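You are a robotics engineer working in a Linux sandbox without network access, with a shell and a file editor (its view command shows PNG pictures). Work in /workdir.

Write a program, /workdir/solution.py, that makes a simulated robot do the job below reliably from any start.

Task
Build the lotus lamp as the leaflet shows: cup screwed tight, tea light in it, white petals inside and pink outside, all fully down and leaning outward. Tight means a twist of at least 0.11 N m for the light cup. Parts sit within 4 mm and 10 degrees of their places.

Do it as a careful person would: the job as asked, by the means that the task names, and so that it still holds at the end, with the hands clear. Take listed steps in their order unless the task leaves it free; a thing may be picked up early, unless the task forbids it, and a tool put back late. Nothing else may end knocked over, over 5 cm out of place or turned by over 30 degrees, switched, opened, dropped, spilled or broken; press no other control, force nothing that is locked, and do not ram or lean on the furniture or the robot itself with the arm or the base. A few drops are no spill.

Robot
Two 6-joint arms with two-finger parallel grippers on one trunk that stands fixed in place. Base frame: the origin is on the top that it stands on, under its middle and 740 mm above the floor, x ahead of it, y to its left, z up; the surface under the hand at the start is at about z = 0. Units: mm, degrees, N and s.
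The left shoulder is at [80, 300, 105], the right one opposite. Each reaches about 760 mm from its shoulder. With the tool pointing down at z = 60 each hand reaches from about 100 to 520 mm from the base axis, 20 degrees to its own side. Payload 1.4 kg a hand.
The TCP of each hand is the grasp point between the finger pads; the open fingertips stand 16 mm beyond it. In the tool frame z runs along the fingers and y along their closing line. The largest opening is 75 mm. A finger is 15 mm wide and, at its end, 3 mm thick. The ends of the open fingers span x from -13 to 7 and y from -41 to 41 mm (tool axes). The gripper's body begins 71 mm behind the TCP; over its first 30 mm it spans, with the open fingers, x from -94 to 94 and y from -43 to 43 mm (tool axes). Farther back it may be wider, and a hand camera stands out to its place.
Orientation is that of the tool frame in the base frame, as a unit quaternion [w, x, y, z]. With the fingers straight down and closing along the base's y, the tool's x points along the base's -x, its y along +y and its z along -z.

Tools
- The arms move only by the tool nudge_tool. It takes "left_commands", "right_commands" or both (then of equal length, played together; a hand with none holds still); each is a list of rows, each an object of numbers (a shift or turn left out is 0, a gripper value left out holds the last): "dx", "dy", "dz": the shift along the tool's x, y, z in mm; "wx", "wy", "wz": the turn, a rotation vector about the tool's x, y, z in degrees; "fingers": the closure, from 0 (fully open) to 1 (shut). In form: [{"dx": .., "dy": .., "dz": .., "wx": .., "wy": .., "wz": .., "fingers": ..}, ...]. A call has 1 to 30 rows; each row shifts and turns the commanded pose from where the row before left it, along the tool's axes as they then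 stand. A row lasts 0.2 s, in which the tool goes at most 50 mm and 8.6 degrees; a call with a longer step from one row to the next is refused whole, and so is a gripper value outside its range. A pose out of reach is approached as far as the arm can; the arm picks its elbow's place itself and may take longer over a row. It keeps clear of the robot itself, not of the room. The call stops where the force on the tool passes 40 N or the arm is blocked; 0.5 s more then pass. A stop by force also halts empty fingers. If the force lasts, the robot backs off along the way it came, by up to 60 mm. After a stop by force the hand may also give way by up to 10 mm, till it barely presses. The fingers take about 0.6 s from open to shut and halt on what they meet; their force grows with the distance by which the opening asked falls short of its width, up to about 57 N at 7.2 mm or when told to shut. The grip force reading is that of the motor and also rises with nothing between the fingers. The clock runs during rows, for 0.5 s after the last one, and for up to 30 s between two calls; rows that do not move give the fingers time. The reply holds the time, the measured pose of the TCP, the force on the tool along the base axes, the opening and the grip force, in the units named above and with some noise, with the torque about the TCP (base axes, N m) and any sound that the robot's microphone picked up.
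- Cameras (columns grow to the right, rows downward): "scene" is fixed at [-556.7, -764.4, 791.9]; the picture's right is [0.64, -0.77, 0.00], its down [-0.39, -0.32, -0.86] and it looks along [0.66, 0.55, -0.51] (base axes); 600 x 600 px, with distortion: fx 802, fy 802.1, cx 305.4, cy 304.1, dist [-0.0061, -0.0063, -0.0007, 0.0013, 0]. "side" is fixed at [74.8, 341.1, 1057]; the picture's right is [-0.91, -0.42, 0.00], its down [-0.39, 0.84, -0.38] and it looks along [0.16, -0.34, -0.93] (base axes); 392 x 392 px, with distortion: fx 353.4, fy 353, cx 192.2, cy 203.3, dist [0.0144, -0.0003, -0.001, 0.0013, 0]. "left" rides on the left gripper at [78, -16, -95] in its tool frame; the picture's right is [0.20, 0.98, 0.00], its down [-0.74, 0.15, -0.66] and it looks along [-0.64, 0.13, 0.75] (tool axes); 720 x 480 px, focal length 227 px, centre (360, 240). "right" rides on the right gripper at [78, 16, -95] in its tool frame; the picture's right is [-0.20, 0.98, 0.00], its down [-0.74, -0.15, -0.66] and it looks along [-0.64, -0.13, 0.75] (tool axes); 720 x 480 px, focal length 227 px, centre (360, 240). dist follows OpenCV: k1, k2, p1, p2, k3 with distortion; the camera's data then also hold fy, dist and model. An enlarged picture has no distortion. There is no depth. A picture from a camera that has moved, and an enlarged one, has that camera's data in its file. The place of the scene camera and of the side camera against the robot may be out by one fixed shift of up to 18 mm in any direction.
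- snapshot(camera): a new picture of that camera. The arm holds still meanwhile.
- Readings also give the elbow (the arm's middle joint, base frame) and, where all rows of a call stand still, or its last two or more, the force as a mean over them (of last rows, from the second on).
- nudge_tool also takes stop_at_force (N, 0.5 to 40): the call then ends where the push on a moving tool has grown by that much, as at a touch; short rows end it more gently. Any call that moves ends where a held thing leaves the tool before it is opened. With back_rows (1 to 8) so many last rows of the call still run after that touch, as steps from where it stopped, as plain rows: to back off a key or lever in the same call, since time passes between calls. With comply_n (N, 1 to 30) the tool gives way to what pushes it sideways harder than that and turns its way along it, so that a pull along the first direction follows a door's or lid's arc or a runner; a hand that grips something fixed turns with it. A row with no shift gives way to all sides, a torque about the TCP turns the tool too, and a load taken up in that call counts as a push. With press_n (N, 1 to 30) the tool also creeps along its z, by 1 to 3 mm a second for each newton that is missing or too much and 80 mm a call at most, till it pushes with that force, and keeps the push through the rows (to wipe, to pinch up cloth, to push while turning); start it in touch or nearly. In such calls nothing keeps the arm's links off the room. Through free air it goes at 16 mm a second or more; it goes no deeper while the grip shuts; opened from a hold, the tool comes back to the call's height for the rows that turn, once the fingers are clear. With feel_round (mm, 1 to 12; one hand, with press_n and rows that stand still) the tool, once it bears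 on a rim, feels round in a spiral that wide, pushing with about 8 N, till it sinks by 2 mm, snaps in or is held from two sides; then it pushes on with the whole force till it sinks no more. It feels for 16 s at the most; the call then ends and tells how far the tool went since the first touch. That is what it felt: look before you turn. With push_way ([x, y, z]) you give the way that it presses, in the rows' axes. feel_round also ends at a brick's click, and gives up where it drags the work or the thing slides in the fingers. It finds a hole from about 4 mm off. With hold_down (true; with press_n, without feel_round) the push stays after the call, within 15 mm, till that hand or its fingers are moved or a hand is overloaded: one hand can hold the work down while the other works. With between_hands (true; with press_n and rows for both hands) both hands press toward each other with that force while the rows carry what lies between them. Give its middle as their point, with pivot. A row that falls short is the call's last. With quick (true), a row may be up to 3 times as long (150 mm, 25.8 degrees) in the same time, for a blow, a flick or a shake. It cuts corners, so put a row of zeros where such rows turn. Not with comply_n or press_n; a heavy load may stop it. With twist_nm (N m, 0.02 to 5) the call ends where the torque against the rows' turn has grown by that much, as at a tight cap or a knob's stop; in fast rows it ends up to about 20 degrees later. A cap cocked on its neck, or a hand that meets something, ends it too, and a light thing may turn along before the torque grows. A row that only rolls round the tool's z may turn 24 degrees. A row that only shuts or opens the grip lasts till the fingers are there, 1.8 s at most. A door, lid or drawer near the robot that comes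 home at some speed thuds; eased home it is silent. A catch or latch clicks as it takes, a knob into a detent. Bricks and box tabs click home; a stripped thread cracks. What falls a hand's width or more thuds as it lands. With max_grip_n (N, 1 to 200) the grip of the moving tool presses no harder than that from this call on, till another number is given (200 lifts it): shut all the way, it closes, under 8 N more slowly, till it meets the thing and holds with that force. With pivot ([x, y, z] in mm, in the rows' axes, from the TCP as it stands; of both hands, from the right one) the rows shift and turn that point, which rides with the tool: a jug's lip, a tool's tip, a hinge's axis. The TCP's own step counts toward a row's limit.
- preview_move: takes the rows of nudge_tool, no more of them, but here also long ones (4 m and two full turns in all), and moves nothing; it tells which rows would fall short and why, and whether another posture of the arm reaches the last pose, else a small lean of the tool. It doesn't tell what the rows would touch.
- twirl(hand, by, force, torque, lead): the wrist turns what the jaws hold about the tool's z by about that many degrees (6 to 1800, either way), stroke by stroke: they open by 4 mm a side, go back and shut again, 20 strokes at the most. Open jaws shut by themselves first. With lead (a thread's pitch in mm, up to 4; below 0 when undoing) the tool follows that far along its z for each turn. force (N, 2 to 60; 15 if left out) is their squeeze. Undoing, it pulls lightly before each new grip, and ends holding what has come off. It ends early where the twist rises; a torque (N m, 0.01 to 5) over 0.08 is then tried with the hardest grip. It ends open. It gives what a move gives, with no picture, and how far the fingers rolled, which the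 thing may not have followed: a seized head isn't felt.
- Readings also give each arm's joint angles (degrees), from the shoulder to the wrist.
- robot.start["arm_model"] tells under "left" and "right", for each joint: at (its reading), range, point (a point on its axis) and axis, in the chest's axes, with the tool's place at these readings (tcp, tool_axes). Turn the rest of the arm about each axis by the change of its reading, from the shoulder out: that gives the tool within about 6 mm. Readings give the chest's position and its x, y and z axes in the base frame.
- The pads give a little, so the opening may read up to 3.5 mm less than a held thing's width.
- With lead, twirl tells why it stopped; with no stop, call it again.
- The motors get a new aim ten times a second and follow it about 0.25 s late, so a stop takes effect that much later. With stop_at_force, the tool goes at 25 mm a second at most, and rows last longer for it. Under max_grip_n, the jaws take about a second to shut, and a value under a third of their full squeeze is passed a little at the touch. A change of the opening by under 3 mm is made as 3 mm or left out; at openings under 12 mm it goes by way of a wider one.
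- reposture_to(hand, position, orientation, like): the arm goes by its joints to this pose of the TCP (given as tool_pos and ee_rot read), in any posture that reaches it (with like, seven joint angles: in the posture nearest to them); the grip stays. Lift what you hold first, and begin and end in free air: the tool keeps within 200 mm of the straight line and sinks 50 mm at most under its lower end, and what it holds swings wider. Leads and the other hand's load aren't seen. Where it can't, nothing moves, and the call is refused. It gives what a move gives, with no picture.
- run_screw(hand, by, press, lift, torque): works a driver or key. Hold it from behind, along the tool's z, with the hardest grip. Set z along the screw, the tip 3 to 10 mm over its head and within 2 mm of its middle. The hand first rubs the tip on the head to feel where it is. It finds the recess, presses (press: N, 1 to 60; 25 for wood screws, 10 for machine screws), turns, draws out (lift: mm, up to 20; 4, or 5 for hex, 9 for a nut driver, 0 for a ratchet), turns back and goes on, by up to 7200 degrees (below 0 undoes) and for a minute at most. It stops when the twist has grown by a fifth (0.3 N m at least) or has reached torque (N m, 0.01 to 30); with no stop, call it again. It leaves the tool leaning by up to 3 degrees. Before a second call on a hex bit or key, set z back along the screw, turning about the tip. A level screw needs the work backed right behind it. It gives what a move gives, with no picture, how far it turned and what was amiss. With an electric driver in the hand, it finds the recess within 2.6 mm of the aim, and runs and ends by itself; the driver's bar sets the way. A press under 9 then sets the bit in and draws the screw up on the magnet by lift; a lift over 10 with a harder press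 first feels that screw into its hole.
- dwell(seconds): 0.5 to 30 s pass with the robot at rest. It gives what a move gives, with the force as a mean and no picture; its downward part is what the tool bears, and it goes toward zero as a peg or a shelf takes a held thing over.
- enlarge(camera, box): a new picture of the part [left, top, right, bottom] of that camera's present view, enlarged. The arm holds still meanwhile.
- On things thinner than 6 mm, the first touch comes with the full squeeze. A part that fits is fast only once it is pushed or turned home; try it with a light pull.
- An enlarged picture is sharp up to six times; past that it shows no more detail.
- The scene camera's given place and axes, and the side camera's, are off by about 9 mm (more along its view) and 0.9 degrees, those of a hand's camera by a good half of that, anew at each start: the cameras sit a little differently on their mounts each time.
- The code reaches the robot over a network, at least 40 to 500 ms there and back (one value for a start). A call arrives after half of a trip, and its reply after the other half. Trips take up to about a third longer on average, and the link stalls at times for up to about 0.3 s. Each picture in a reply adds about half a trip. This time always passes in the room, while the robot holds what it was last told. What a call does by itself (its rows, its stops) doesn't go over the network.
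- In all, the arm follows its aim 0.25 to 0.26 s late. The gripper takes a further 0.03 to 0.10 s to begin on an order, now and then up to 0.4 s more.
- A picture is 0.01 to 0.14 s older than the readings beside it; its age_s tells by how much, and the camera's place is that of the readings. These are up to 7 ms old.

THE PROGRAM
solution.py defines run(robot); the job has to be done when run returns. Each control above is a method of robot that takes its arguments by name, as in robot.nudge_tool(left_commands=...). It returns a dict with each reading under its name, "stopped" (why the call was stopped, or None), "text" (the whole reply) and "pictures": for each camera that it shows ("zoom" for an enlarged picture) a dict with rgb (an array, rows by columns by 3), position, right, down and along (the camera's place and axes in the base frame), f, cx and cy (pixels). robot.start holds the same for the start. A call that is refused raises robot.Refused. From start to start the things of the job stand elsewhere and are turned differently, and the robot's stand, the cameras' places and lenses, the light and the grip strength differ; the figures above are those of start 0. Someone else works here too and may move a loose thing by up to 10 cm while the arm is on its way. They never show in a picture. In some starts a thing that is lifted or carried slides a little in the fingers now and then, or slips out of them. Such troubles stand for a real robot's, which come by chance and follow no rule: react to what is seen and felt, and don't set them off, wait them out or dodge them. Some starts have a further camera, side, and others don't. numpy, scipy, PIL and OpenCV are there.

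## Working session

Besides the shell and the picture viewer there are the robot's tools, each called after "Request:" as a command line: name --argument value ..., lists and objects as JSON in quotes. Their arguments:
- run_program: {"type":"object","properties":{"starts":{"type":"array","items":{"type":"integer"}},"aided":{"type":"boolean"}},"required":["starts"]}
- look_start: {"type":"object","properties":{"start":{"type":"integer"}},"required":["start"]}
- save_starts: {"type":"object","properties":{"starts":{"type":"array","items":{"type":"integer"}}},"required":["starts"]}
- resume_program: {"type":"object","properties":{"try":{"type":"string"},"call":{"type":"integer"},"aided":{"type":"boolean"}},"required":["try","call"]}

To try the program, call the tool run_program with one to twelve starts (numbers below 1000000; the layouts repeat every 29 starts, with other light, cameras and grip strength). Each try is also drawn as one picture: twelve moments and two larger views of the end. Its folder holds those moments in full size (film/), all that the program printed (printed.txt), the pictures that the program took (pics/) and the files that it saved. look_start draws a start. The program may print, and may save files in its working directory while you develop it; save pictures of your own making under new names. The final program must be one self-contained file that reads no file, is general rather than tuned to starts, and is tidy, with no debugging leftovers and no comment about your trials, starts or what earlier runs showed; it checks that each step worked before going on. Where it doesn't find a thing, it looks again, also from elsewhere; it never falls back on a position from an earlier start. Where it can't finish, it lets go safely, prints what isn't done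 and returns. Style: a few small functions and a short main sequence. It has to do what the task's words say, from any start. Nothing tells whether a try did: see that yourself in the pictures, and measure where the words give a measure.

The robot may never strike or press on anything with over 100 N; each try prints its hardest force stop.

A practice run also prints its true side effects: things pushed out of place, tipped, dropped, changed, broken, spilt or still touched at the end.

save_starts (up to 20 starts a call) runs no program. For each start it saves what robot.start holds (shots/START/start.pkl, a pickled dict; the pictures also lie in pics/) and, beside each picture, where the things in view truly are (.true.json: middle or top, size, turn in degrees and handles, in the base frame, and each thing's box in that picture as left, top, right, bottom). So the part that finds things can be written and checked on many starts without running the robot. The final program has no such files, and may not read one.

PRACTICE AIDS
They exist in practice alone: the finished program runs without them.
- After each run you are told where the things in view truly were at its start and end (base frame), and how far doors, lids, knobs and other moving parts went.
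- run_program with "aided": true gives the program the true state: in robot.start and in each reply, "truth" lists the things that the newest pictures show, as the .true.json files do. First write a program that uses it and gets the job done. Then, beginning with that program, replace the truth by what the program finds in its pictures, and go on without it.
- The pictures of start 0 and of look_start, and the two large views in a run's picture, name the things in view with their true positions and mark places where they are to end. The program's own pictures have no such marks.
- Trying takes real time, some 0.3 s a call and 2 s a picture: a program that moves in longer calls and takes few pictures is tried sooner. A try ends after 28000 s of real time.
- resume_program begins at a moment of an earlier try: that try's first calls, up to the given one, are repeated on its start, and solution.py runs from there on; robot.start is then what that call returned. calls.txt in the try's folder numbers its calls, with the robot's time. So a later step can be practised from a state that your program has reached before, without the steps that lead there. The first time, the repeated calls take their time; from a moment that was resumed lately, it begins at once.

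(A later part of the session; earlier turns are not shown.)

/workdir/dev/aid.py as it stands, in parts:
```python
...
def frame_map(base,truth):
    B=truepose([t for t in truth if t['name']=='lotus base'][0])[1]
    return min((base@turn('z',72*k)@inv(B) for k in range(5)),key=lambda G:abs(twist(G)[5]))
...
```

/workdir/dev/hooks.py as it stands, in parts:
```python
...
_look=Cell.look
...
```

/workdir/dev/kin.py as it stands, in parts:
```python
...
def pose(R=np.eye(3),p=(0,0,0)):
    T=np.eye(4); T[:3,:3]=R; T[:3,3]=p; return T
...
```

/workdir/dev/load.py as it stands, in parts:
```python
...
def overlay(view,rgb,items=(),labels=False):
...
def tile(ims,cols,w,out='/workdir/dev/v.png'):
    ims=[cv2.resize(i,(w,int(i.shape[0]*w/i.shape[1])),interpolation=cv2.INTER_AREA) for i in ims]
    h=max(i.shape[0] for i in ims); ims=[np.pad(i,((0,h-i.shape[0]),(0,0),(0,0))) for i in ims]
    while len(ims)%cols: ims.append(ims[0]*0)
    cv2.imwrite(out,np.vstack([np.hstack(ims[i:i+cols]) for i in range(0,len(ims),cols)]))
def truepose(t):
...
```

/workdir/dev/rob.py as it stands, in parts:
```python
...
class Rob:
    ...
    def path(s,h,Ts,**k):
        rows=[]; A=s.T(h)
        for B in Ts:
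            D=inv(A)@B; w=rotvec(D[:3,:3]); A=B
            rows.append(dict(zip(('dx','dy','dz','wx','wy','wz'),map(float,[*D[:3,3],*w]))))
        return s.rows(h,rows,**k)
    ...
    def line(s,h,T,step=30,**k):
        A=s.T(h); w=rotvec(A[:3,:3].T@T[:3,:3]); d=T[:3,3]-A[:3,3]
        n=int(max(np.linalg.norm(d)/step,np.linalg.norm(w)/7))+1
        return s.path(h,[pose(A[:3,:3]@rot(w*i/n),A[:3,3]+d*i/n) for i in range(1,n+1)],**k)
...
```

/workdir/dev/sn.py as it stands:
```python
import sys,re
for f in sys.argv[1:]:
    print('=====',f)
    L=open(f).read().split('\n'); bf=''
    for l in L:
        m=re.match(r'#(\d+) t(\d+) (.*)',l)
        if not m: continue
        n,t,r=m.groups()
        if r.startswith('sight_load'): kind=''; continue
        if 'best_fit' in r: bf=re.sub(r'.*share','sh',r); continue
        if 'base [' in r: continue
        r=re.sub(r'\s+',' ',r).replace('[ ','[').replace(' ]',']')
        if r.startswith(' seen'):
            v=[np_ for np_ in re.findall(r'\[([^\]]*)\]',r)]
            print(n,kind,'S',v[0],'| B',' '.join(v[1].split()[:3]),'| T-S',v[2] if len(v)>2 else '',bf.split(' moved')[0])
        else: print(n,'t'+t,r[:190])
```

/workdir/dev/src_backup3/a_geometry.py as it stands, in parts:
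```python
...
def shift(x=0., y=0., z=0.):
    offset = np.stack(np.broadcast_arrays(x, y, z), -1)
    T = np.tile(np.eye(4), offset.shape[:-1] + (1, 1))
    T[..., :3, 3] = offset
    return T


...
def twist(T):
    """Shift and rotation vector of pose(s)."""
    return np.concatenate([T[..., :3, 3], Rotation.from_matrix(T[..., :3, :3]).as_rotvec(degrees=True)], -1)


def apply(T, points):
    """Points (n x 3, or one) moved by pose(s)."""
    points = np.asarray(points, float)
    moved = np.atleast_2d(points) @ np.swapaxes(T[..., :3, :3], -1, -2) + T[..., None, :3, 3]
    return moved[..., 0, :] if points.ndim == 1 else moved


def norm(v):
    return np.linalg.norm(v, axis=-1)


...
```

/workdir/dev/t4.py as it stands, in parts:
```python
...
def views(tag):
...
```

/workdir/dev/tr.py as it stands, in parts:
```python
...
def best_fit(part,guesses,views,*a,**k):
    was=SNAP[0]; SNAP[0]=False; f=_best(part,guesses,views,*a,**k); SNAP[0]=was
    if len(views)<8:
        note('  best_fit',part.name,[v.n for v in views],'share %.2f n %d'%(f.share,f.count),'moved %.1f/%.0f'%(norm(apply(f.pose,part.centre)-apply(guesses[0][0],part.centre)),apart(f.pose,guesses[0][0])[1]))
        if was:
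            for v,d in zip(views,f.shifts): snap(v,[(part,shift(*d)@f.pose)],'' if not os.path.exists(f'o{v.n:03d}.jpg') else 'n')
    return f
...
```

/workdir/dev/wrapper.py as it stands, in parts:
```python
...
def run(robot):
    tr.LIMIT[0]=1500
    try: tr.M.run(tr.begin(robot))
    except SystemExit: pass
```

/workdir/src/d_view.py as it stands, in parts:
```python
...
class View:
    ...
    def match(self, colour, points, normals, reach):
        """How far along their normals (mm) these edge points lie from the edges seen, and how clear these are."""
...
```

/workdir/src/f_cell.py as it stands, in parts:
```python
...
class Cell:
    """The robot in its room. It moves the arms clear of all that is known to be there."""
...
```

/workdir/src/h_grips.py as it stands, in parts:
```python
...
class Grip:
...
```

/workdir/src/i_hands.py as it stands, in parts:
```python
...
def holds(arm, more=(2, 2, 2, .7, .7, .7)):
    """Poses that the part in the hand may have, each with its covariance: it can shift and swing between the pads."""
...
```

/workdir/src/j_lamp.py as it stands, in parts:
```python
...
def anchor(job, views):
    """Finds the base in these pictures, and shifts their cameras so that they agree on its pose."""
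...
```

```bash
cd /workdir; python3 dev/sn.py runs/045_start123/notes.txt | cut -c1-200 | grep -v "shown\|remeasure\|width"
```

```text
===== runs/045_start123/notes.txt
0 t0 build
0 t0 calibrate
39 t76 survey
74 t135 fit_part cup
79 t162 seize left cup wall
87 t173 seat left 0
95  S -1.6 -0.3 19.3 -1. -0. -0.1 | B -1.5 -1.2 19.7 | T-S 0.6 -0. 0.7 sh 0.51 n 115
98 t190  sink True (-3.0 -0.7 9.1) (-0.1 -0.4 10.0) |(-0.1 0.3 -0.3)F2
102 t192 tighten
170 t366  turned 1125
170 t366 fit_part tea light
174 t374 seize left tea light wall
182 t387 seat left 0
190  S -0.7 -5.5 16.7 -2.3 -2.5 -174.6 | B -0.9 -6.3 19.6 | T-S 0. -0.3 -0.7 sh 0.46 n 69
196 t411  sink True (0.4 0.9 10.7) (0.5 0.2 10.3) (-0.2 -1.0 11.8) (-0.6 0.0 12.5) |(0.3 -0.0 3.5)F1 |(-0.3 0.2 -1.6)F1
200 t414 fit_part white petal
205 t432 seize right white petal tab
214 t448 hand_over right blade
219 t456 seize left white petal blade
229 t472 seat left 2
238  S 2. -0.3 28.4 0.5 -0.9 -0.5 | B -0.9 0.1 28. | T-S -0.1 -0.5 -1.2 sh 0.67 n 122
241 t495  sink False (-0.5 -0.0 21.7) (0.2 -0.3 21.2) |(0.5 0.1 18.1)F6
249  S 0.7 -1.5 29.4 -0.2 -0.3 1.4 | B 0.4 -1.5 28.3 | T-S 0.4 -0.5 -1.1 sh 0.69 n 120
253 t509  sink True (0.0 0.0 23.4) |(-0.3 -0.5 13.6)F2 |(-0.3 0.2 7.8)F2 |(0.4 -0.8 0.0)F10
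257 t512 fit_part white petal
262 t526 seize left white petal tab
270 t537 hand_over left blade
275 t549 seize right white petal blade
286 t568 seat right 1
295  S -0.9 1.9 29. 0.7 0.5 1.9 | B 0.2 -1.5 29.6 | T-S -0. -0.1 -1.8 sh 0.76 n 113
302 t603  sink True (-0.4 -0.8 23.5) (-0.2 1.5 23.4) (-0.4 -1.1 21.6) (0.9 -0.0 21.8) |(1.2 -0.5 13.9)F2 |(0.9 -0.5 9.6)F2 |(1.1 1.5 -0.0)F4
306 t605 fit_part white petal
311 t619 seize right white petal tab
318 t630 hand_over right blade
323 t641 seize left white petal blade
333 t658 seat left 4
342  S -3.2 -0.8 32. -1. 0. 1.8 | B -2.5 0.6 30.9 | T-S 0. -0.2 -0.6 sh 0.84 n 122
347 t684  sink True (-2.0 1.5 25.3) (0.4 0.2 20.6) |(0.5 0.3 15.1)F2 |(0.1 0.4 9.8)F2 |(-0.3 1.2 0.0)F4
351 t686 fit_part white petal
356 t701 seize right white petal tab
362 t710 hand_over right blade
367 t721 seize left white petal blade
377 t737 seat left 0
386  S 0.3 2.6 28.5 3.8 -0.4 -3.9 | B 1.3 0.5 28.7 | T-S -0.8 1. -0.7 sh 0.79 n 115
389 t758  sink False (0.5 1.9 23.1) (0.3 0.0 20.9) |(0.5 0.8 18.2)F6
397  S 0.5 0.3 26.4 -3.3 -1.8 1.4 | B -0.1 0.1 28.2 | T-S 0.7 -1.4 2.6 sh 0.68 n 107
403 t775  sink False (0.4 0.7 22.8) (0.6 -0.2 22.2) (-0.5 0.1 20.4) (-0.5 -0.3 22.3) |(-0.5 1.1 16.0)F4 |(-0.5 4.9 14.4)F7
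411  S 0.5 -3. 30.5 -1.8 1.9 0.6 | B 2.2 2. 28.1 | T-S -0.1 1.5 0.1 sh 0.74 n 84
414 t788  sink False (0.5 0.4 23.1) (-0.3 -0.2 21.8) |(-0.8 2.5 17.6)F6
422  S 0.7 -1.8 29.6 -1.8 0.2 -2.3 | B -0.6 0.8 27.8 | T-S -1.7 1.9 -2. sh 0.74 n 96
426 t802  sink False (-0.6 0.8 21.7) (0.7 -0.2 22.9) (-0.0 0.1 22.0) |(-0.1 3.7 18.0)F2
428 t804 seat left 0
437  S -0.1 -3. 27.3 -5.1 -0.4 1.5 | B -0.3 0.4 27.6 | T-S -0.9 1.3 0.1 sh 0.64 n 81
441 t824  sink False (0.3 0.5 22.1) (-0.1 0.5 21.5) (0.3 0.3 23.6) |(0.4 3.0 16.2)F4
449  S 0.3 -3.6 28.1 -4.9 -0.5 1.2 | B -1.8 0.2 26.8 | T-S -0.1 1.3 0.2 sh 0.81 n 120
453 t838  sink False (0.1 1.0 23.5) (-0.0 -0.2 20.8) |(0.2 0.4 16.8)F3 |(-0.0 5.8 14.8)F4
462  S -0.7 -4.6 30.4 -6.2 -0. 0.2 | B 0.4 2.7 28.7 | T-S 0.5 0.2 0.2 sh 0.75 n 104
465 t857  sink False (0.0 1.1 23.4) (0.2 0.1 21.5) |(0.2 2.6 17.6)F4
474  S 0.4 -0.9 30.2 -1.1 -0.2 -0.3 | B -0.2 -1.1 29.6 | T-S -0.6 0.6 0.2 sh 0.72 n 99
478 t877  sink False (0.1 0.9 23.6) (0.3 0.3 21.9) |(1.0 1.5 16.6)F2 |(0.8 6.0 15.0)F4
480 t880 seat left 0
489  S -1. -1.9 31.2 -3.7 0.4 0.1 | B 0.6 2.9 29.9 | T-S 0.3 0.5 0.8 sh 0.70 n 92
495 t903  sink False (-0.4 1.3 23.3) (0.3 0.4 21.2) (-0.0 -0.8 22.9) (-0.2 0.3 22.6) |(-0.2 2.2 16.7)F4 |(-0.8 6.8 15.5)F3
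503  S -0. -4.3 30.3 -5.3 0. -1.2 | B 0.1 0.2 29.5 | T-S 0.6 -0.2 1.1 sh 0.68 n 81
508 t919  sink False (0.9 1.5 23.5) (-0.4 -0.5 21.5) (-0.2 -0.2 22.4) |(0.6 2.1 16.5)F3 |(0.1 6.1 15.1)F6
516  S 2.2 -8.5 30.7 -8.7 -2.4 4.5 | B 1.2 -0.2 29. | T-S 2.6 1.7 1.6 sh 0.74 n 108
517 t929 hand_over left tab
523 t944 seize right white petal tab
532 t958 hand_over right blade
538 t968 seize left white petal blade
547 t980 !!!! fit_part the white petal cannot be seated as it is held ['fit_part:216']
547 t980 clear_hands
548 t984 lay_down left
553 t996 build
553 t996 inspect
561 t1005  filled [('c', 0), ('t', 0), ('w', 1), ('w', 2), ('w', 4)]
561 t1005 survey
595 t1059 fit_part white petal
599 t1076 seize right white petal tab
608 t1087 hand_over right blade
613 t1096 seize left white petal blade
623 t1113 seat left 0
632  S -0. 0.8 28.4 2.5 -0.7 -1.8 | B -0. -1.2 26.8 | T-S -1. 1.6 -1.5 sh 0.81 n 113
637 t1138  sink False (1.0 0.7 23.3) (-0.2 -0.4 19.6) |(-0.8 0.5 16.3)F2 |(-0.9 0.8 11.3)F3 |(-1.4 2.3 4.3)F9
645  S 0. 0.8 31.7 -0.3 -0.4 -0.5 | B 0.8 1.3 29.8 | T-S -0.5 1.4 -1.3 sh 0.76 n 93
652 t1157  sink False (0.4 0.8 23.9) (-0.8 0.5 20.5) (0.1 -0.5 22.0) (-0.2 -0.7 21.9) |(0.1 0.2 15.7)F4 |(0.4 0.2 11.7)F4 |(-0.2 3.3 5.2)F9
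660  S 0.6 -1.7 27.9 -2.3 -0.4 1.2 | B -0.7 0.1 27.5 | T-S -0.5 1.3 -2.2 sh 0.75 n 83
663 t1170  sink False (-0.0 0.6 22.3) (-0.0 -0.1 21.1) |(0.3 3.3 19.3)F5
671  S 1.4 -3.5 30.2 -3.5 -0.4 -1.6 | B 2.1 1.4 28.9 | T-S -1.8 2.2 -2.2 sh 0.73 n 95
676 t1186  sink False (-0.6 0.8 21.2) (0.7 -0.8 22.8) (-0.6 0.9 22.5) (0.6 -0.6 21.1) |(0.7 4.1 19.5)F6
678 t1188 hand_over left tab
684 t1200 seize right white petal tab
692 t1215 hand_over right blade
698 t1224 seize left white petal blade
706 t1236 !!!! hand_over the white petal slipped out of the fingers ['hand_over:106', 'let_go:93', 'withdraw:135', 'fo:72', 'follow:29', 'follow:107', 'rows:113', 'command:99']
706 t1236 clear_hands
709 t1245 build
709 t1245 inspect
717 t1257  filled [('c', 0), ('t', 0), ('w', 1), ('w', 2), ('w', 4)]
717 t1257 survey
750 t1301 fit_part white petal
754 t1317 seize right white petal tab
761 t1330 hand_over right blade
766 t1338 seize left white petal blade
775 t1349 seat left 0
784  S -5.2 -1.8 29.8 1.2 2.6 0. | B -1.6 -1.1 29.2 | T-S -1. 1.6 -1.7 sh 0.73 n 90
791 t1377  sink True (-0.7 -0.4 21.4) (-0.8 -0.4 21.6) (-0.2 0.4 24.0) (-0.2 -1.2 20.6) |(-0.3 -0.5 14.3)F1 |(-0.3 -0.7 9.6)F1 |(0.4 -0.1 0.8)F8
795 t1379 fit_part white petal
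800 t1388 seize right white petal tab
807 t1397 hand_over right blade
812 t1406 seize left white petal blade
820 t1422 seat left 3
829  S 2.3 -0.5 33.9 0.6 1.1 -0.6 | B 1.8 0.7 29.5 | T-S -1.1 -0.4 -0.7 sh 0.86 n 94
835 t1450  sink True (0.5 0.5 23.5) (0.8 -0.5 23.0) (-0.3 0.0 21.5) |(0.2 0.9 14.6)F0 |(0.4 0.5 7.8)F1 |(0.7 -1.2 0.6)F4
839 t1453 fit_part pink petal
846 t1482 seize left pink petal tab
855 t1496 hand_over left blade
860 t1506 time limit
```

```bash
cd /workdir; cat > dev/ss.py <<'E'
import sys,re,collections,numpy as np
np.set_printoptions(suppress=True,precision=2,linewidth=200)
S=collections.defaultdict(list); TS=collections.defaultdict(list)
for f in sys.argv[1:]:
    part=None; cur=None; line=[]
    for l in open(f):
        m=re.match(r'#(\d+) t(\d+) (.*)',l)
        if not m: continue
        n,t,r=m.groups()
        if r.startswith('fit_part'): part=r.split()[1]; cur=[]; S[part].append(cur); line.append([part[0],cur,n])
        if r.startswith('seat'): line[-1][0]=part[0]+r.split()[1][0].upper()+r.split()[2]
        if 'true centre' in r: ts=np.array(re.findall(r'\[([^\]]*)\]',r)[2].split(),float)
        if r.startswith('  sink'):
            ok='True' in r; cur.append('+' if ok else str(r.count('|')))
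            if 'ts' in dir(): TS[part,ok].append(ts)
    print(f.split('/')[1][-3:],' '.join(f"{p}{'' if c==['+'] else '#'+n+':'+''.join(c)}" for p,c,n in line))
for p,L in S.items():
    L=[c for c in L if c]; print(p,len(L),'first',sum(c[0]=='+' for c in L),'ever',sum('+' in c for c in L),'tries',sum(map(len,L)))
for k,v in TS.items(): print(k,len(v),np.mean(v,0),np.std(v,0))
E
python3 dev/ss.py runs/045*/notes.txt
```

```text
112 cL0 tR0 wL1#186:1+ wL0#244:32123 wR0#399:1+ w#460: wL4#538:1 wL3 wL2#663:1+ w#719:
113 cR0 tR0 wL3#189:221212+ wL0#352:11 wL0 wR4#513:11311111 wR4#706:1111111
114 cR0 tR0#157:1+ wL3#198:1+ wR4#257:1111111111+ wL0#426:11 wR1#538:1+ wL2 wL0#629:1+ p#688:
115 cR0 tL0 wL4 wL0#234:1113211211 wL2 wL0#537:221+ wL3#625:11+ wR1 pR3 p#806:
116 cL0 tR0 wL0#197:12+ wL2 wL1#317:111+ wL4 wR3#447:111+ pR3 pR4 pR2 pL1#684:11+ pL0
117 c#73: cL0 tL0#202:11 tL0 wR4#326:122111+ wL0#472:11213 wR1 w#695:
118 cL0 tL0 wR1#189:1+ wL3#232:1+ wL2 wR4#337:1111+ wL0 pL0#482:2 pR4#637:11+ pL0 pR3 pR2 p#847:
119 cR0 tR0 wR1#183:121111+ wR0#286:31213 wL4 wL2 wL3#525:1+ wR0 pR0 p#674: pL1 pR4 pR3#826:
120 cR0 tR0 w#185: wR0#237:1+ wL2#278:1+ wL4#340:1 wR1 wL4 wL3 pR0 pL1 p#670: p#730:
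121 cL0 tL0#160: tL0 wL0#263:22 wL0#375:221212+ w#520: wL2 wR3#624:1+ w#683:
122 cL0 tR0 wL4 wL0 wL2 wR1 w#376: wL3 pL0 pL1 pR4 pR3 pR2
123 cL0 tL0 wL2#200:1+ wR1 wL4 wL0#351:1211121222 wL0#595:3311 wL0 wL3 p#839:
cup 12 first 12 ever 12 tries 12
tea 13 first 11 ever 12 tries 15
white 64 first 27 ever 51 tries 177
pink 21 first 18 ever 20 tries 25
('cup', True) 12 [ 0.14 -0.12  0.02] [0.62 0.48 0.47]
('tea', True) 12 [-0.32  0.18 -1.25] [0.52 0.76 0.86]
('white', False) 126 [-0.06  0.32 -0.8 ] [1.76 1.56 1.97]
('white', True) 51 [-0.05 -0.01 -0.86] [0.81 0.81 0.68]
('tea', False) 3 [ 0.5  -0.87 -0.13] [0.88 1.39 0.24]
('pink', True) 20 [-0.06 -0.08 -0.09] [0.62 0.64 0.56]
('pink', False) 5 [-1.14  0.24 -0.44] [0.55 0.71 0.93]
```

```bash
cd /workdir; cat dev/ov.py; python3 dev/ov.py 045_start123 378-412 3; grep -n "fit " runs/045_start123/log.txt | sed -n '/\[379\|\[38[0-9]/p' | cut -c1-200
```

```text
import sys,glob; sys.path.insert(0,'/workdir/dev')
from load import *
run=glob.glob('/workdir/runs/'+sys.argv[1]+'*')[0]
fs=sorted(glob.glob(run+'/o*.jpg'))
if len(sys.argv)>2 and sys.argv[2]!='all':
    a,b=map(int,sys.argv[2].split('-')); fs=[f for f in fs if a<=int(f.split('/')[-1][1:4])<=b]
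cols=int(sys.argv[3]) if len(sys.argv)>3 else 3
ims=[cv2.imread(f) for f in fs]
for i,f in zip(ims,fs): cv2.putText(i,f.split('/')[-1][1:-4],(8,40),0,1.2,(255,255,0),2)
tile(ims,cols,1500//cols); print(len(fs))
9
802:    fit base [382] moved [-0.32 -0.34  0.76 -0.27 -0.14 -0.07] share 0.54 n 28 shifts [0.]
803:    fit base [384] moved [ 0.28  0.45 -0.4   0.01 -0.21  0.12] share 0.96 n 159 shifts [0.]
804:    fit base [386] moved [-0.33  0.35 -0.04  0.08 -0.16  0.32] share 0.88 n 102 shifts [0.]
805:    fit white petal [382, 384, 386] moved [-0.91 -1.28  0.19  3.91 -0.38 -4.09] share 0.79 n 115 shifts [1.9 0.  0. ]
806:    fit white petal [382, 384, 386] moved [ -0.84  -4.39   0.9  -10.95  -0.86  -4.15] share 0.79 n 115 shifts [1.8 0.  0. ]
807:    fit white petal [382, 384, 386] moved [-1.71  3.3  -0.72 18.61 -0.   -3.19] share 0.77 n 116 shifts [3.  0.1 0.1]
808:==   best_fit white petal [382, 384, 386] share 0.79 n 115 moved 1.6/6
```

View /workdir/dev/v.png

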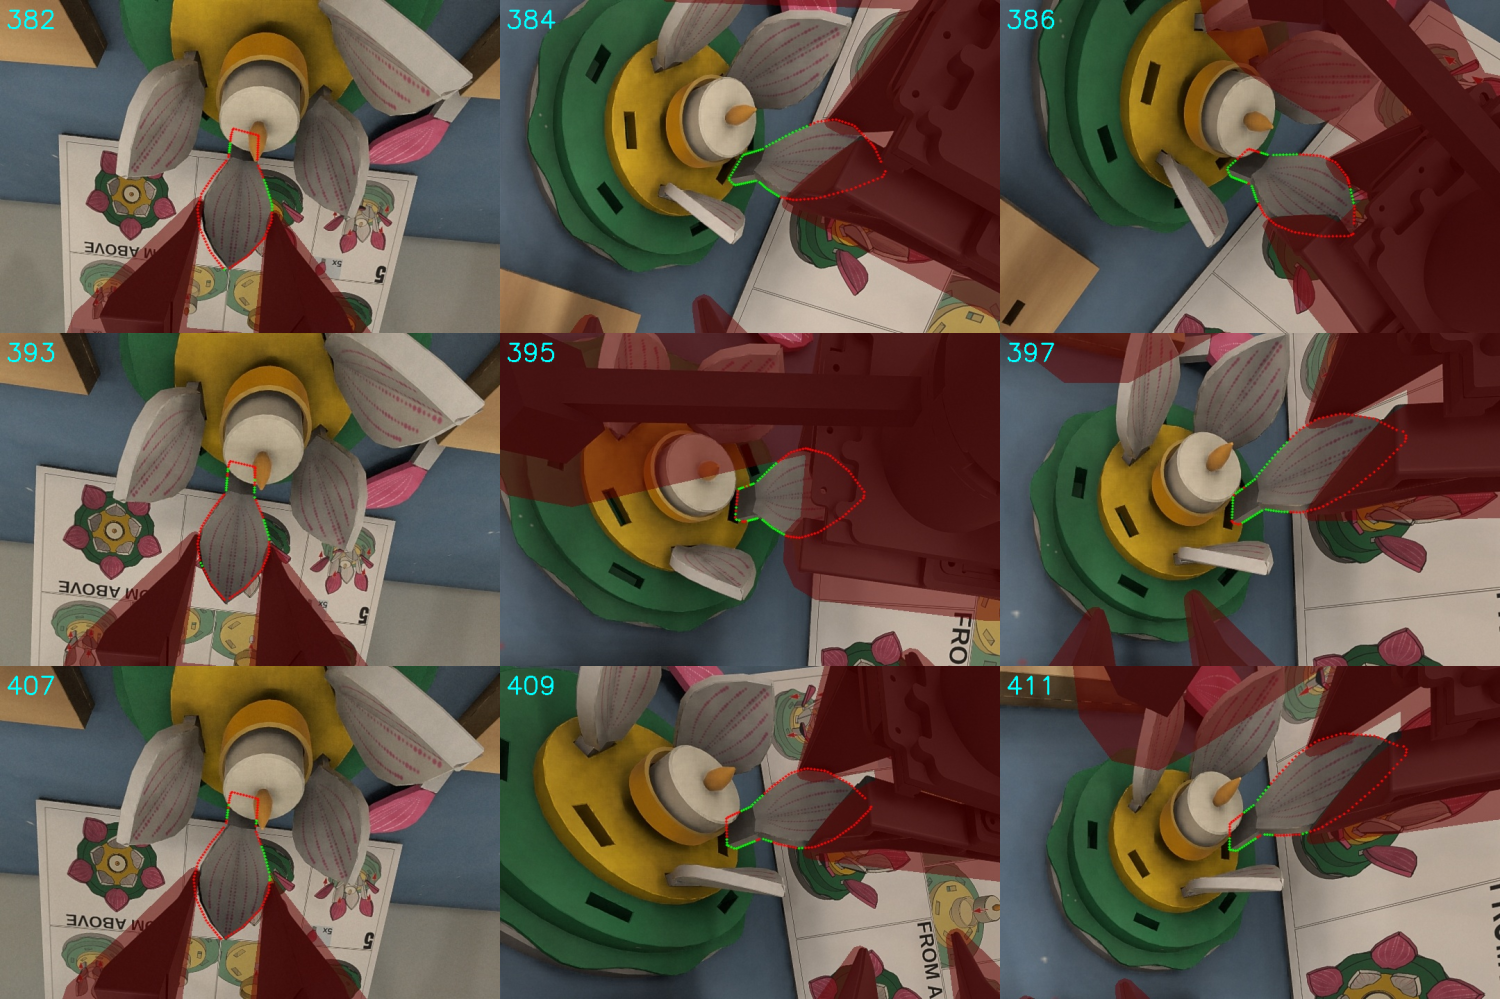

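```bash
cd /workdir; cat > dev/ds.py <<'E'
# offline set of in-hand measurements
import sys; sys.path.insert(0,'/workdir/dev')
from aid import *
import hooks,load as M
M.fit=hooks._fit
ST=pickle.load(open('/workdir/shots/0/start.pkl','rb'))
def collect(run):
    files=[f for f in sorted(glob.glob(run+'/pics/*.png'),key=lambda f:int(f.split('/')[-1].split('_')[0])) if '/000_' not in f]
    V={}; f=open(run+'/views.pkl','rb')
    while True:
        try: d=pickle.load(f)
        except EOFError: break
        d['file']=files[d['k']-1]; V[d['n']]=d
    cks=[(int(c.split('/ck')[-1][:4]),c) for c in sorted(glob.glob(run+'/ck*.pkl'))]
    out=[]; inside=False
    for l in open(run+'/notes.txt'):
        m=re.match(r'#(\d+) t(\d+) (.*)',l)
        if not m: continue
        n,t,r=m.groups(); n=int(n)
        if r.startswith('seat'): arm,k=r.split()[1],int(r.split()[2]); tries=0
        if r.startswith('seize'): grip=r.split()[-1]
        if r.startswith('sight_load'): inside=True
        if inside and 'best_fit' in r:
            inside=False; j=pickle.load(open([c for a,c in cks if a<=n][-1],'rb'))[1]
            vs=[V[int(x)] for x in re.search(r'\[([^\]]*)\]',r).group(1).split(',')]
            out.append(dict(run=run.split('/')[-1],n=n,part=r.split()[1],arm=arm,k=k,grip=grip,views=vs,base=j['base'],filled={(p.name,i) for p,i in j['filled']},tries=tries,sink=None)); tries+=1
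        if r.startswith('  sink'): out[-1]['sink']=r
    return out
PARTS={p.name.split()[0]:p for p in ORDER}
def build_views(s):
    vs=[]
    for d in s['views']:
        class R:
            start=ST
            def snapshot(s,camera): return dict(pictures={camera:s.pic})
        r=R(); r.pic=dict(d['pic'],rgb=cv2.imread(d['file'])[...,::-1].copy())
        c=CELL; c.robot=r
        for a,x in zip(c.arms,d['arms']): a.__dict__.update(x); a.load=None
        v=hooks._look(c,c.arms[d['arm']=='right']); v.rgb=r.pic['rgb']; v.n=d['n']; vs.append(v)
    arm=c.arms[s['arm']=='right']; arm.load=PARTS[s['part']]; arm.grip=Grip(s['grip'],None,0,0,0)
    if len(vs)>1: vs[0].slack=1.2
    job=Job.__new__(Job); job.cell=c; job.base=s['base']; job.filled={(PARTS[p.split()[0]],i) for p,i in s['filled']}
    return job,arm,vs
class _R: start=ST
CELL=Cell(_R())
def true_off(s,job,pose):
    part=PARTS[s['part']]; T=[t for d in s['views'] for t in d['truth'] or []]
    V=np.vstack([c for _,c in part.solids]); c=(V.max(0)+V.min(0))/2
    G=frame_map(job.base,T); S=job.base@part.seats[s['k']]
    t=min([t for t in T if truepose(t)[0] is part],key=lambda t:norm(apply(G,np.array(t['centre'],float))-apply(pose,c)))
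    return apply(inv(S),apply(G,np.array(t['centre'],float)))-apply(inv(S)@pose,c),t,S
if __name__=='__main__':
    D=[s for r in sorted(glob.glob('/workdir/runs/%s_*'%sys.argv[1])) for s in collect(r)]
    pickle.dump(D,open('/workdir/dev/ds%s.pkl'%sys.argv[1],'wb')); print(len(D))
E
python3 dev/ds.py 045; cat > dev/t25.py <<'E'
from ds import *
D=[s for s in pickle.load(open('/workdir/dev/ds045.pkl','rb')) if s['part']=='white' and s['tries']==0]
for i,s in enumerate(D):
    job,arm,vs=build_views(s); anchor(job,vs); f=best_fit(arm.load,holds(arm),vs,favour=1.2)
    e,t,S=true_off(s,job,f.pose)
    L=np.c_[np.eye(3),np.radians(np.cross(np.eye(3),f.pose[:3,3]-apply(f.pose,arm.load.centre))).T]; C=S[:3,:3].T@L@f.spread@L.T@S[:3,:3]
    W=[apply(inv(S),v.pose[:3,3]) for v in vs]
    sk=s['sink'] or ''; last=re.findall(r'\(([^)]*)\)',sk.split('|')[0])
    print(i,s['run'][-3:],s['n'],s['arm'][0],s['k'],'+' if 'True' in sk else sk.count('|'),'pos',last[-1:] ,'T-S',e.round(1),'sd',np.sqrt(np.diag(C)).round(1),'n',f.count,'sl',[v.slack for v in vs],'az/el',[(int(np.degrees(np.arctan2(w[1],w[0]))),int(np.degrees(np.arcsin((w[2]-28)/norm(w-[0,0,28]))))) for w in W],flush=True)
E
time python3 dev/t25.py
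```

```text
249
0 112 221 l 1 1 pos ['-0.7 -0.8 22.7'] T-S [-0.8 -0.4 -0.1] sd [0.2 0.2 0.2] n 139 sl [0.2, 0.2, 0.2] az/el [(98, 34), (-157, 35), (-62, 60)]
1 112 281 l 4 3 pos ['0.2 -0.0 23.4'] T-S [ 0.2 -0.3 -0.6] sd [0.2 0.3 0.2] n 111 sl [0.2, 0.2, 0.2] az/el [(-81, 36), (60, 25), (-46, 43)]
2 112 335 l 0 3 pos ['0.8 1.0 21.3'] T-S [ 7.2 -4.8  4.1] sd [0.7 0.7 0.4] n 84 sl [0.2, 0.2, 0.2] az/el [(-80, 27), (-42, 26), (-38, 25)]
3 112 436 r 0 1 pos ['-0.7 1.4 21.8'] T-S [ 6.  -4.8 -1.9] sd [0.3 0.3 0.2] n 107 sl [0.2, 0.2, 0.2] az/el [(-103, 29), (136, 25), (150, 31)]
4 112 575 l 4 1 pos ['0.0 0.1 22.8'] T-S [-0.6 -0.7 -0. ] sd [0.3 0.3 0.2] n 80 sl [0.2, 0.2, 0.2] az/el [(-86, 32), (59, 26), (28, 26)]
5 112 654 l 3 + pos ['-0.2 0.2 21.0'] T-S [ 0.4  0.6 -0.3] sd [0.4 0.7 0.5] n 100 sl [1.5, 0.2, 0.2] az/el [(-85, 25), (66, 42), (60, 28)]
6 112 698 l 2 1 pos ['-0.1 0.4 22.7'] T-S [ 0.   0.3 -0.4] sd [0.2 0.2 0.2] n 123 sl [0.2, 0.2, 0.2] az/el [(98, 33), (163, 34), (-128, 51)]
7 113 225 l 0 2 pos ['0.3 -0.2 22.2'] T-S [0.7 1.8 0.3] sd [0.3 0.8 0.7] n 137 sl [0.2, 0.2, 0.2] az/el [(-85, 15), (72, 32), (70, 42)]
8 113 279 l 0 1 pos ['-0.0 -0.3 21.5'] T-S [-0.2  0.3  0.4] sd [0.3 0.3 0.3] n 91 sl [0.2, 0.2, 0.2] az/el [(-86, 10), (41, 35), (102, 53)]
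9 113 343 l 3 + pos ['0.3 -0.1 21.6'] T-S [-0.2 -1.7  0.2] sd [0.2 0.3 0.2] n 107 sl [0.2, 0.2, 0.2] az/el [(93, 22), (141, 25), (-138, 48)]
10 113 389 l 0 1 pos ['-0.2 0.5 23.4'] T-S [-0.7  0.6 -0.4] sd [0.3 0.2 0.3] n 90 sl [0.2, 0.2, 0.2] az/el [(-84, 23), (-20, 42), (88, 44)]
11 113 502 l 0 + pos ['-0.7 0.6 22.4'] T-S [-0.   0.6 -1.2] sd [0.4 0.4 0.3] n 77 sl [0.2, 0.2, 0.2] az/el [(-85, 24), (-30, 33), (-45, 45)]
12 113 550 r 4 1 pos ['0.1 -0.4 22.7'] T-S [-0.8  1.6 -1.4] sd [0.2 0.2 0.2] n 138 sl [0.2, 0.2, 0.2] az/el [(82, 34), (-46, 51), (-70, 59)]
13 113 605 r 4 1 pos ['0.1 0.7 22.8'] T-S [-1.2  1.4 -1.3] sd [0.2 0.2 0.2] n 137 sl [0.2, 0.2, 0.2] az/el [(88, 20), (-43, 44), (-49, 47)]
14 113 659 r 4 0 pos [] T-S [-1.2  1.6 -1.5] sd [0.2 0.3 0.2] n 132 sl [0.2, 0.2, 0.2] az/el [(90, 10), (-57, 52), (-51, 52)]
15 113 742 r 4 1 pos ['0.3 -0.0 22.5'] T-S [-1.7  1.6 -0.8] sd [0.2 0.2 0.2] n 155 sl [0.2, 0.2, 0.2] az/el [(83, 32), (-49, 49), (-40, 50)]
16 113 797 r 4 1 pos ['-0.6 -0.2 21.7'] T-S [-0.6  1.7 -1.4] sd [0.2 0.2 0.2] n 155 sl [0.2, 0.2, 0.2] az/el [(82, 15), (-65, 56), (-51, 47)]
17 114 234 l 3 1 pos ['-1.0 -0.2 21.4'] T-S [ 0.1 -0.8 -0.3] sd [0.2 0.2 0.2] n 139 sl [0.2, 0.2, 0.2] az/el [(96, 27), (149, 31), (-171, 39)]
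18 114 292 r 4 1 pos ['0.1 -0.6 22.9'] T-S [-1.2  1.5 -0.6] sd [0.2 0.2 0.2] n 130 sl [0.2, 0.2, 0.2] az/el [(82, 36), (-42, 46), (-63, 55)]
19 114 341 r 4 1 pos ['0.3 0.0 23.3'] T-S [-0.5  0.5 -1.5] sd [0.2 0.2 0.2] n 149 sl [0.2, 0.2, 0.2] az/el [(85, 28), (-33, 49), (-37, 46)]
20 114 392 r 4 1 pos ['0.3 0.3 23.5'] T-S [-1.3  0.8 -1.5] sd [0.2 0.2 0.2] n 138 sl [0.2, 0.2, 0.2] az/el [(86, 24), (-41, 50), (-37, 52)]
21 114 464 l 0 1 pos ['-0.1 0.5 22.2'] T-S [-2.4  1.2 -2.4] sd [0.4 0.3 0.5] n 117 sl [0.2, 0.2, 0.2] az/el [(-75, 31), (-36, 51), (-35, 48)]
22 114 558 r 1 1 pos ['0.4 1.6 23.2'] T-S [ 0.4 -0.3 -0.1] sd [0.6 0.2 0.3] n 79 sl [0.2, 0.2, 0.2] az/el [(-92, 36), (168, 37), (176, 25)]
23 114 619 l 2 + pos ['-0.3 0.3 21.7'] T-S [-0.3  0.5 -1.1] sd [0.2 0.2 0.2] n 132 sl [0.2, 0.2, 0.2] az/el [(96, 34), (-123, 56), (-56, 57)]
24 114 664 l 0 1 pos ['0.7 0.6 21.9'] T-S [ 0.4 -0.2 -0.5] sd [0.3 0.2 0.3] n 121 sl [1.5, 0.2, 0.2] az/el [(-81, 45), (-38, 45), (38, 37)]
25 115 224 l 4 + pos ['0.0 -0.1 21.6'] T-S [-0.  -1.2  0.4] sd [0.4 0.5 0.3] n 95 sl [0.2, 0.2, 0.2] az/el [(-82, 26), (52, 27), (45, 31)]
26 115 271 l 0 1 pos ['0.3 0.1 22.3'] T-S [-3.4 -3.4 -3.1] sd [0.3 0.3 0.3] n 106 sl [0.2, 0.2, 0.2] az/el [(-79, 36), (38, 26), (42, 29)]
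27 115 354 l 0 2 pos ['-0.4 -0.1 22.2'] T-S [-0.9  0.8 -0.8] sd [0.4 0.3 0.4] n 106 sl [0.2, 0.2, 0.2] az/el [(-80, 37), (-43, 46), (-38, 54)]
28 115 411 l 0 1 pos ['0.3 -0.6 21.6'] T-S [-0.3 -0.4 -0.2] sd [0.2 0.2 0.2] n 101 sl [0.2, 0.2, 0.2] az/el [(-77, 35), (-44, 52), (45, 33)]
29 115 526 l 2 + pos ['0.1 0.6 20.8'] T-S [ 0.5 -0.1 -0.7] sd [0.2 0.2 0.2] n 112 sl [0.2, 0.2, 0.2] az/el [(96, 34), (-158, 46), (-146, 54)]
30 115 573 l 0 2 pos ['2.7 -0.5 21.6'] T-S [ 0.6 -1.1  1.8] sd [0.3 0.4 0.4] n 97 sl [0.2, 0.2, 0.2] az/el [(-80, 37), (-50, 58), (-52, 55)]
31 115 661 l 3 1 pos ['-1.2 0.8 23.6'] T-S [-0.6  0.6 -1.4] sd [0.3 0.5 0.3] n 97 sl [0.2, 0.2, 0.2] az/el [(97, 32), (132, 27), (119, 24)]
32 115 750 r 1 + pos ['-0.1 -0.2 21.8'] T-S [-0.3  0.5 -1.4] sd [0.7 0.6 0.6] n 99 sl [1.5, 0.2, 0.2] az/el [(-94, 46), (140, 27), (139, 39)]
33 116 234 l 0 1 pos ['1.2 -0.3 22.9'] T-S [ 0.9 -0.1  0.7] sd [0.5 0.3 0.3] n 86 sl [0.2, 0.2, 0.2] az/el [(-81, 26), (-35, 39), (-26, 43)]
34 116 306 l 2 + pos ['1.5 -0.2 23.3'] T-S [-0.3 -0.5 -0.2] sd [0.2 0.2 0.3] n 115 sl [0.2, 0.2, 0.2] az/el [(99, 38), (-140, 51), (179, 34)]
35 116 353 l 1 1 pos ['-0.2 0.3 22.6'] T-S [-1.4 -0.1 -0.8] sd [0.2 0.2 0.2] n 90 sl [0.2, 0.2, 0.2] az/el [(99, 24), (-57, 68), (-123, 34)]
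36 116 437 l 4 + pos ['-0.2 -0.0 21.6'] T-S [ 0.2 -0.7  0.4] sd [0.2 0.2 0.3] n 123 sl [1.5, 0.2, 0.2] az/el [(-86, 31), (34, 29), (129, 49)]
37 116 499 r 3 1 pos ['0.4 -0.5 23.1'] T-S [-0.3  1.  -0.7] sd [0.2 0.2 0.2] n 108 sl [0.2, 0.2, 0.2] az/el [(81, 34), (31, 27), (21, 26)]
38 117 348 r 1 1 pos ['-0.2 0.1 21.6'] T-S [ 1.5  0.2 -3.8] sd [0.4 0.2 0.3] n 59 sl [0.2, 0.2, 0.2] az/el [(-92, 18), (170, 31), (-179, 33)]
39 117 426 r 4 1 pos ['0.0 0.4 22.2'] T-S [-1.2  1.1 -1.2] sd [0.2 0.3 0.2] n 113 sl [0.2, 0.2, 0.2] az/el [(87, 17), (-52, 56), (-69, 65)]
40 117 509 l 0 1 pos ['0.2 -0.2 21.9'] T-S [ 0.9 -0.8 -0.4] sd [0.3 0.2 0.3] n 85 sl [0.2, 0.2, 0.2] az/el [(-76, 31), (49, 28), (-29, 56)]
41 117 561 l 1 3 pos ['-0.4 -0.8 22.5'] T-S [-0.6  0.5 -1.3] sd [0.7 0.6 0.6] n 84 sl [0.2, 0.2, 0.2] az/el [(-67, 18), (-34, 42), (-44, 34)]
42 117 616 l 0 0 pos [] T-S [3.1 1.1 0.5] sd [0.5 0.5 0.3] n 119 sl [0.2, 0.2, 0.2] az/el [(-76, 31), (40, 24), (47, 30)]
43 117 684 r 1 + pos ['-0.4 -0.8 22.6'] T-S [ 0.1  0.  -1.2] sd [0.3 0.2 0.4] n 91 sl [1.5, 0.2, 0.2] az/el [(-91, 19), (-157, 48), (130, 43)]
44 118 210 r 1 1 pos ['-0.2 0.3 20.3'] T-S [-0.8 -0.1 -0.3] sd [0.4 0.2 0.4] n 78 sl [1.5, 0.2, 0.2] az/el [(-97, 19), (-162, 43), (149, 42)]
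45 118 269 l 3 1 pos ['-0.2 -0.3 23.0'] T-S [-0.5 -0.2 -0.9] sd [0.3 0.3 0.2] n 104 sl [0.2, 0.2, 0.2] az/el [(95, 28), (158, 31), (143, 36)]
46 118 328 l 2 + pos ['0.1 0.1 23.3'] T-S [ 1.2  1.8 -1. ] sd [0.2 0.2 0.2] n 145 sl [0.2, 0.2, 0.2] az/el [(96, 34), (-123, 62), (-147, 59)]
47 118 373 r 4 1 pos ['-0.1 0.2 21.0'] T-S [-0.5  0.7 -1.4] sd [0.2 0.2 0.2] n 144 sl [0.2, 0.2, 0.2] az/el [(83, 33), (-40, 44), (-48, 46)]
48 118 422 r 4 + pos ['-0.3 0.1 22.1'] T-S [-0.6  0.6 -1.1] sd [0.2 0.2 0.2] n 138 sl [0.2, 0.2, 0.2] az/el [(86, 33), (-48, 48), (-48, 62)]
49 118 471 l 0 + pos ['0.6 -1.0 20.8'] T-S [ 0.6 -0.3  0. ] sd [0.3 0.3 0.2] n 94 sl [0.2, 0.2, 0.2] az/el [(-83, 52), (46, 25), (47, 25)]
50 119 204 r 1 1 pos ['-0.2 0.3 22.5'] T-S [-0.5 -0.9 -0.2] sd [0.2 0.2 0.2] n 107 sl [0.2, 0.2, 0.2] az/el [(-96, 28), (114, 29), (-150, 41)]
51 119 254 r 1 1 pos ['0.2 -0.0 21.3'] T-S [-1.2  0.4 -0.3] sd [0.4 0.3 0.3] n 114 sl [1.5, 0.2, 0.2] az/el [(-100, 19), (113, 24), (154, 30)]
52 119 307 r 0 3 pos ['0.2 0.1 21.9'] T-S [ 1.1  0.4 -0.7] sd [0.3 0.2 0.4] n 118 sl [0.2, 0.2, 0.2] az/el [(-108, 24), (-161, 47), (-158, 51)]
53 119 361 r 0 3 pos ['-0.1 0.4 23.1'] T-S [ 0.3 -0.1 -0.6] sd [0.5 0.4 0.6] n 94 sl [1.5, 0.2, 0.2] az/el [(-116, 16), (-148, 51), (-126, 39)]
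54 119 469 l 4 + pos ['0.2 -0.3 23.1'] T-S [0.5 0.2 0.4] sd [0.4 0.5 0.5] n 98 sl [1.5, 0.2, 0.2] az/el [(-85, 17), (56, 34), (40, 45)]
55 119 514 l 2 + pos ['-0.5 0.8 21.8'] T-S [-0.9 -0.8 -0.7] sd [0.3 0.2 0.2] n 98 sl [0.2, 0.2, 0.2] az/el [(111, 36), (-156, 36), (-161, 39)]
56 119 561 l 3 1 pos ['-0.3 -0.3 20.4'] T-S [-1.9  0.6 -0.4] sd [0.3 0.4 0.3] n 99 sl [0.2, 0.2, 0.2] az/el [(94, 24), (137, 29), (135, 25)]
57 119 618 r 0 + pos ['0.4 -0.2 23.4'] T-S [ 0.1 -0.5  0.5] sd [0.2 0.2 0.3] n 166 sl [0.2, 0.2, 0.2] az/el [(-82, 73), (-133, 52), (-120, 64)]
58 120 256 r 0 1 pos ['-1.1 -0.5 21.6'] T-S [-0.9 -0.2  0.2] sd [0.3 0.2 0.2] n 191 sl [0.2, 0.2, 0.2] az/el [(-22, 83), (-159, 42), (-151, 34)]
59 120 317 l 2 1 pos ['-0.2 0.2 22.9'] T-S [-0.7  0.8 -1. ] sd [0.2 0.2 0.2] n 109 sl [0.2, 0.2, 0.2] az/el [(95, 32), (-152, 28), (-75, 66)]
60 120 376 l 4 1 pos ['-0.4 -1.7 21.4'] T-S [-0.9 -1.  -0.5] sd [0.2 0.2 0.2] n 110 sl [0.2, 0.2, 0.2] az/el [(-88, 32), (46, 42), (122, 27)]
61 120 477 r 1 + pos ['0.5 1.3 22.9'] T-S [ 0.1  0.2 -0.7] sd [0.3 0.2 0.3] n 101 sl [0.2, 0.2, 0.2] az/el [(-100, 53), (164, 29), (155, 28)]
62 120 524 l 4 + pos ['0.3 0.3 21.1'] T-S [-1.  -0.1 -1.2] sd [0.2 0.2 0.2] n 101 sl [0.2, 0.2, 0.2] az/el [(-88, 32), (87, 26), (22, 35)]
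63 120 568 l 3 + pos ['-0.2 0.2 23.3'] T-S [-0.5 -2.  -0.4] sd [0.2 0.3 0.2] n 116 sl [0.2, 0.2, 0.2] az/el [(95, 33), (132, 25), (132, 47)]
64 121 302 l 0 2 pos ['-0.4 -0.1 22.1'] T-S [ 1.2 -1.2  0.6] sd [0.5 0.4 0.4] n 76 sl [0.2, 0.2, 0.2] az/el [(-82, 30), (-30, 26), (-33, 45)]
65 121 396 l 0 2 pos ['0.2 0.1 21.2'] T-S [ 1.4 -2.   1.8] sd [1.1 0.6 0.7] n 81 sl [1.5, 0.2, 0.2] az/el [(-76, 14), (-30, 36), (-30, 30)]
66 121 473 l 0 2 pos ['0.4 -0.3 20.7'] T-S [ 1.2 -1.4  0.5] sd [0.6 0.5 0.4] n 84 sl [0.2, 0.2, 0.2] az/el [(-83, 31), (-32, 28), (-39, 41)]
67 121 613 l 2 + pos ['0.1 -0.5 23.4'] T-S [-0.5 -0.5  0.1] sd [0.2 0.2 0.2] n 106 sl [0.2, 0.2, 0.2] az/el [(97, 35), (139, 32), (-158, 33)]
68 121 661 r 3 1 pos ['-0.3 -0.2 22.6'] T-S [-0.5  0.8 -1.8] sd [0.2 0.4 0.3] n 93 sl [0.2, 0.2, 0.2] az/el [(91, 19), (-52, 61), (-81, 67)]
69 122 229 l 4 + pos ['-0.1 0.3 22.7'] T-S [ 1.  -0.4 -0.2] sd [0.5 0.4 0.3] n 100 sl [0.2, 0.2, 0.2] az/el [(-79, 29), (47, 27), (37, 36)]
70 122 275 l 0 + pos ['0.3 -0.3 22.2'] T-S [ 0.4 -0.5 -0.5] sd [0.2 0.2 0.3] n 98 sl [0.2, 0.2, 0.2] az/el [(-77, 38), (-45, 59), (52, 40)]
71 122 320 l 2 + pos ['-0.4 0.1 21.6'] T-S [-0.5  1.2 -0.6] sd [0.2 0.3 0.2] n 110 sl [0.2, 0.2, 0.2] az/el [(100, 40), (-146, 27), (-85, 62)]
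72 122 367 r 1 + pos ['-0.2 0.2 19.7'] T-S [-0.5 -0.1 -0.1] sd [0.2 0.2 0.2] n 115 sl [0.2, 0.2, 0.2] az/el [(-97, 51), (164, 33), (129, 47)]
73 122 475 l 3 + pos ['0.2 -0.1 22.1'] T-S [-0.8  1.5 -0.4] sd [0.3 0.5 0.3] n 107 sl [0.2, 0.2, 0.2] az/el [(99, 26), (136, 34), (122, 25)]
74 123 238 l 2 1 pos ['0.2 -0.3 21.2'] T-S [-0.1 -0.5 -1.2] sd [0.2 0.2 0.2] n 122 sl [0.2, 0.2, 0.2] az/el [(97, 40), (-169, 31), (-166, 35)]
75 123 295 r 1 + pos ['0.9 -0.0 21.8'] T-S [-0.  -0.1 -0.8] sd [0.2 0.2 0.3] n 113 sl [0.2, 0.2, 0.2] az/el [(-104, 30), (135, 34), (-151, 51)]
76 123 342 l 4 + pos ['0.4 0.2 20.6'] T-S [ 0.  -0.2 -0.6] sd [0.2 0.4 0.2] n 122 sl [0.2, 0.2, 0.2] az/el [(-83, 28), (62, 27), (74, 28)]
77 123 386 l 0 1 pos ['0.3 0.0 20.9'] T-S [-0.8  1.  -0.7] sd [0.5 0.6 0.9] n 115 sl [1.5, 0.2, 0.2] az/el [(-81, 44), (-48, 50), (-58, 49)]
78 123 437 l 0 1 pos ['0.3 0.3 23.6'] T-S [-0.9  1.3  0.1] sd [0.7 0.8 1. ] n 83 sl [1.5, 0.2, 0.2] az/el [(-75, 42), (-50, 46), (-43, 43)]
79 123 489 l 0 2 pos ['-0.2 0.3 22.6'] T-S [0.3 0.6 0.8] sd [0.7 0.8 1. ] n 92 sl [1.5, 0.2, 0.2] az/el [(-77, 30), (-46, 44), (-47, 40)]
80 123 632 l 0 3 pos ['-0.2 -0.4 19.6'] T-S [-1.   1.6 -1.5] sd [0.5 0.5 0.8] n 113 sl [1.5, 0.2, 0.2] az/el [(-81, 43), (-52, 49), (-32, 48)]
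81 123 784 l 0 + pos ['-0.2 -1.2 20.6'] T-S [-1.   1.6 -1.7] sd [0.5 0.5 1. ] n 90 sl [1.5, 0.2, 0.2] az/el [(-82, 44), (-45, 59), (-50, 48)]
82 123 829 l 3 + pos ['-0.3 0.0 21.5'] T-S [-1.1 -0.4 -0.7] sd [0.3 0.2 0.2] n 94 sl [0.2, 0.2, 0.2] az/el [(96, 26), (162, 34), (158, 26)]
real	0m22.320s
user	0m21.267s
sys	0m0.539s
```

```bash
cd /workdir; cat > dev/t26.py <<'E'
from ds import *
D=[s for s in pickle.load(open('/workdir/dev/ds045.pkl','rb')) if s['part']=='white' and s['tries']==0]
ims=[]
for i in map(int,sys.argv[1:]):
    s=D[i]; job,arm,vs=build_views(s); P0=[v.pose.copy() for v in vs]; anchor(job,vs); f=best_fit(arm.load,holds(arm),vs,favour=1.2)
    print(i,'shifts',f.shifts.round(1).tolist(),'anchor moved',[twist(inv(job.base@shift(z=53))@v.pose@inv(p)@job.base@shift(z=53)).round(1).tolist() for v,p in zip(vs,P0)])
    for v,d in zip(vs,f.shifts): ims.append(overlay(v,v.rgb,[(BASE,job.base),(arm.load,shift(*d)@f.pose)]))
tile(ims,3,660)
E
python3 dev/t26.py 15 18
```

```text
15 shifts [[0.1, 0.0, 0.0], [-0.0, -0.0, 0.0], [-0.1, 0.1, -0.1]] anchor moved [[0.7, 0.2, 0.3, 0.0, 0.1, -0.0], [-0.0, -0.5, 1.1, 0.0, 0.1, 0.0], [-0.3, 0.4, 1.1, -0.2, 0.2, 0.0]]
18 shifts [[0.0, 0.2, 0.1], [-0.2, -0.0, -0.1], [0.2, -0.2, -0.1]] anchor moved [[0.3, 1.2, 1.6, 0.0, -0.1, -0.1], [-0.4, -0.8, 0.1, -0.1, 0.1, 0.1], [0.1, -0.2, 0.7, -0.2, -0.1, 0.0]]
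```

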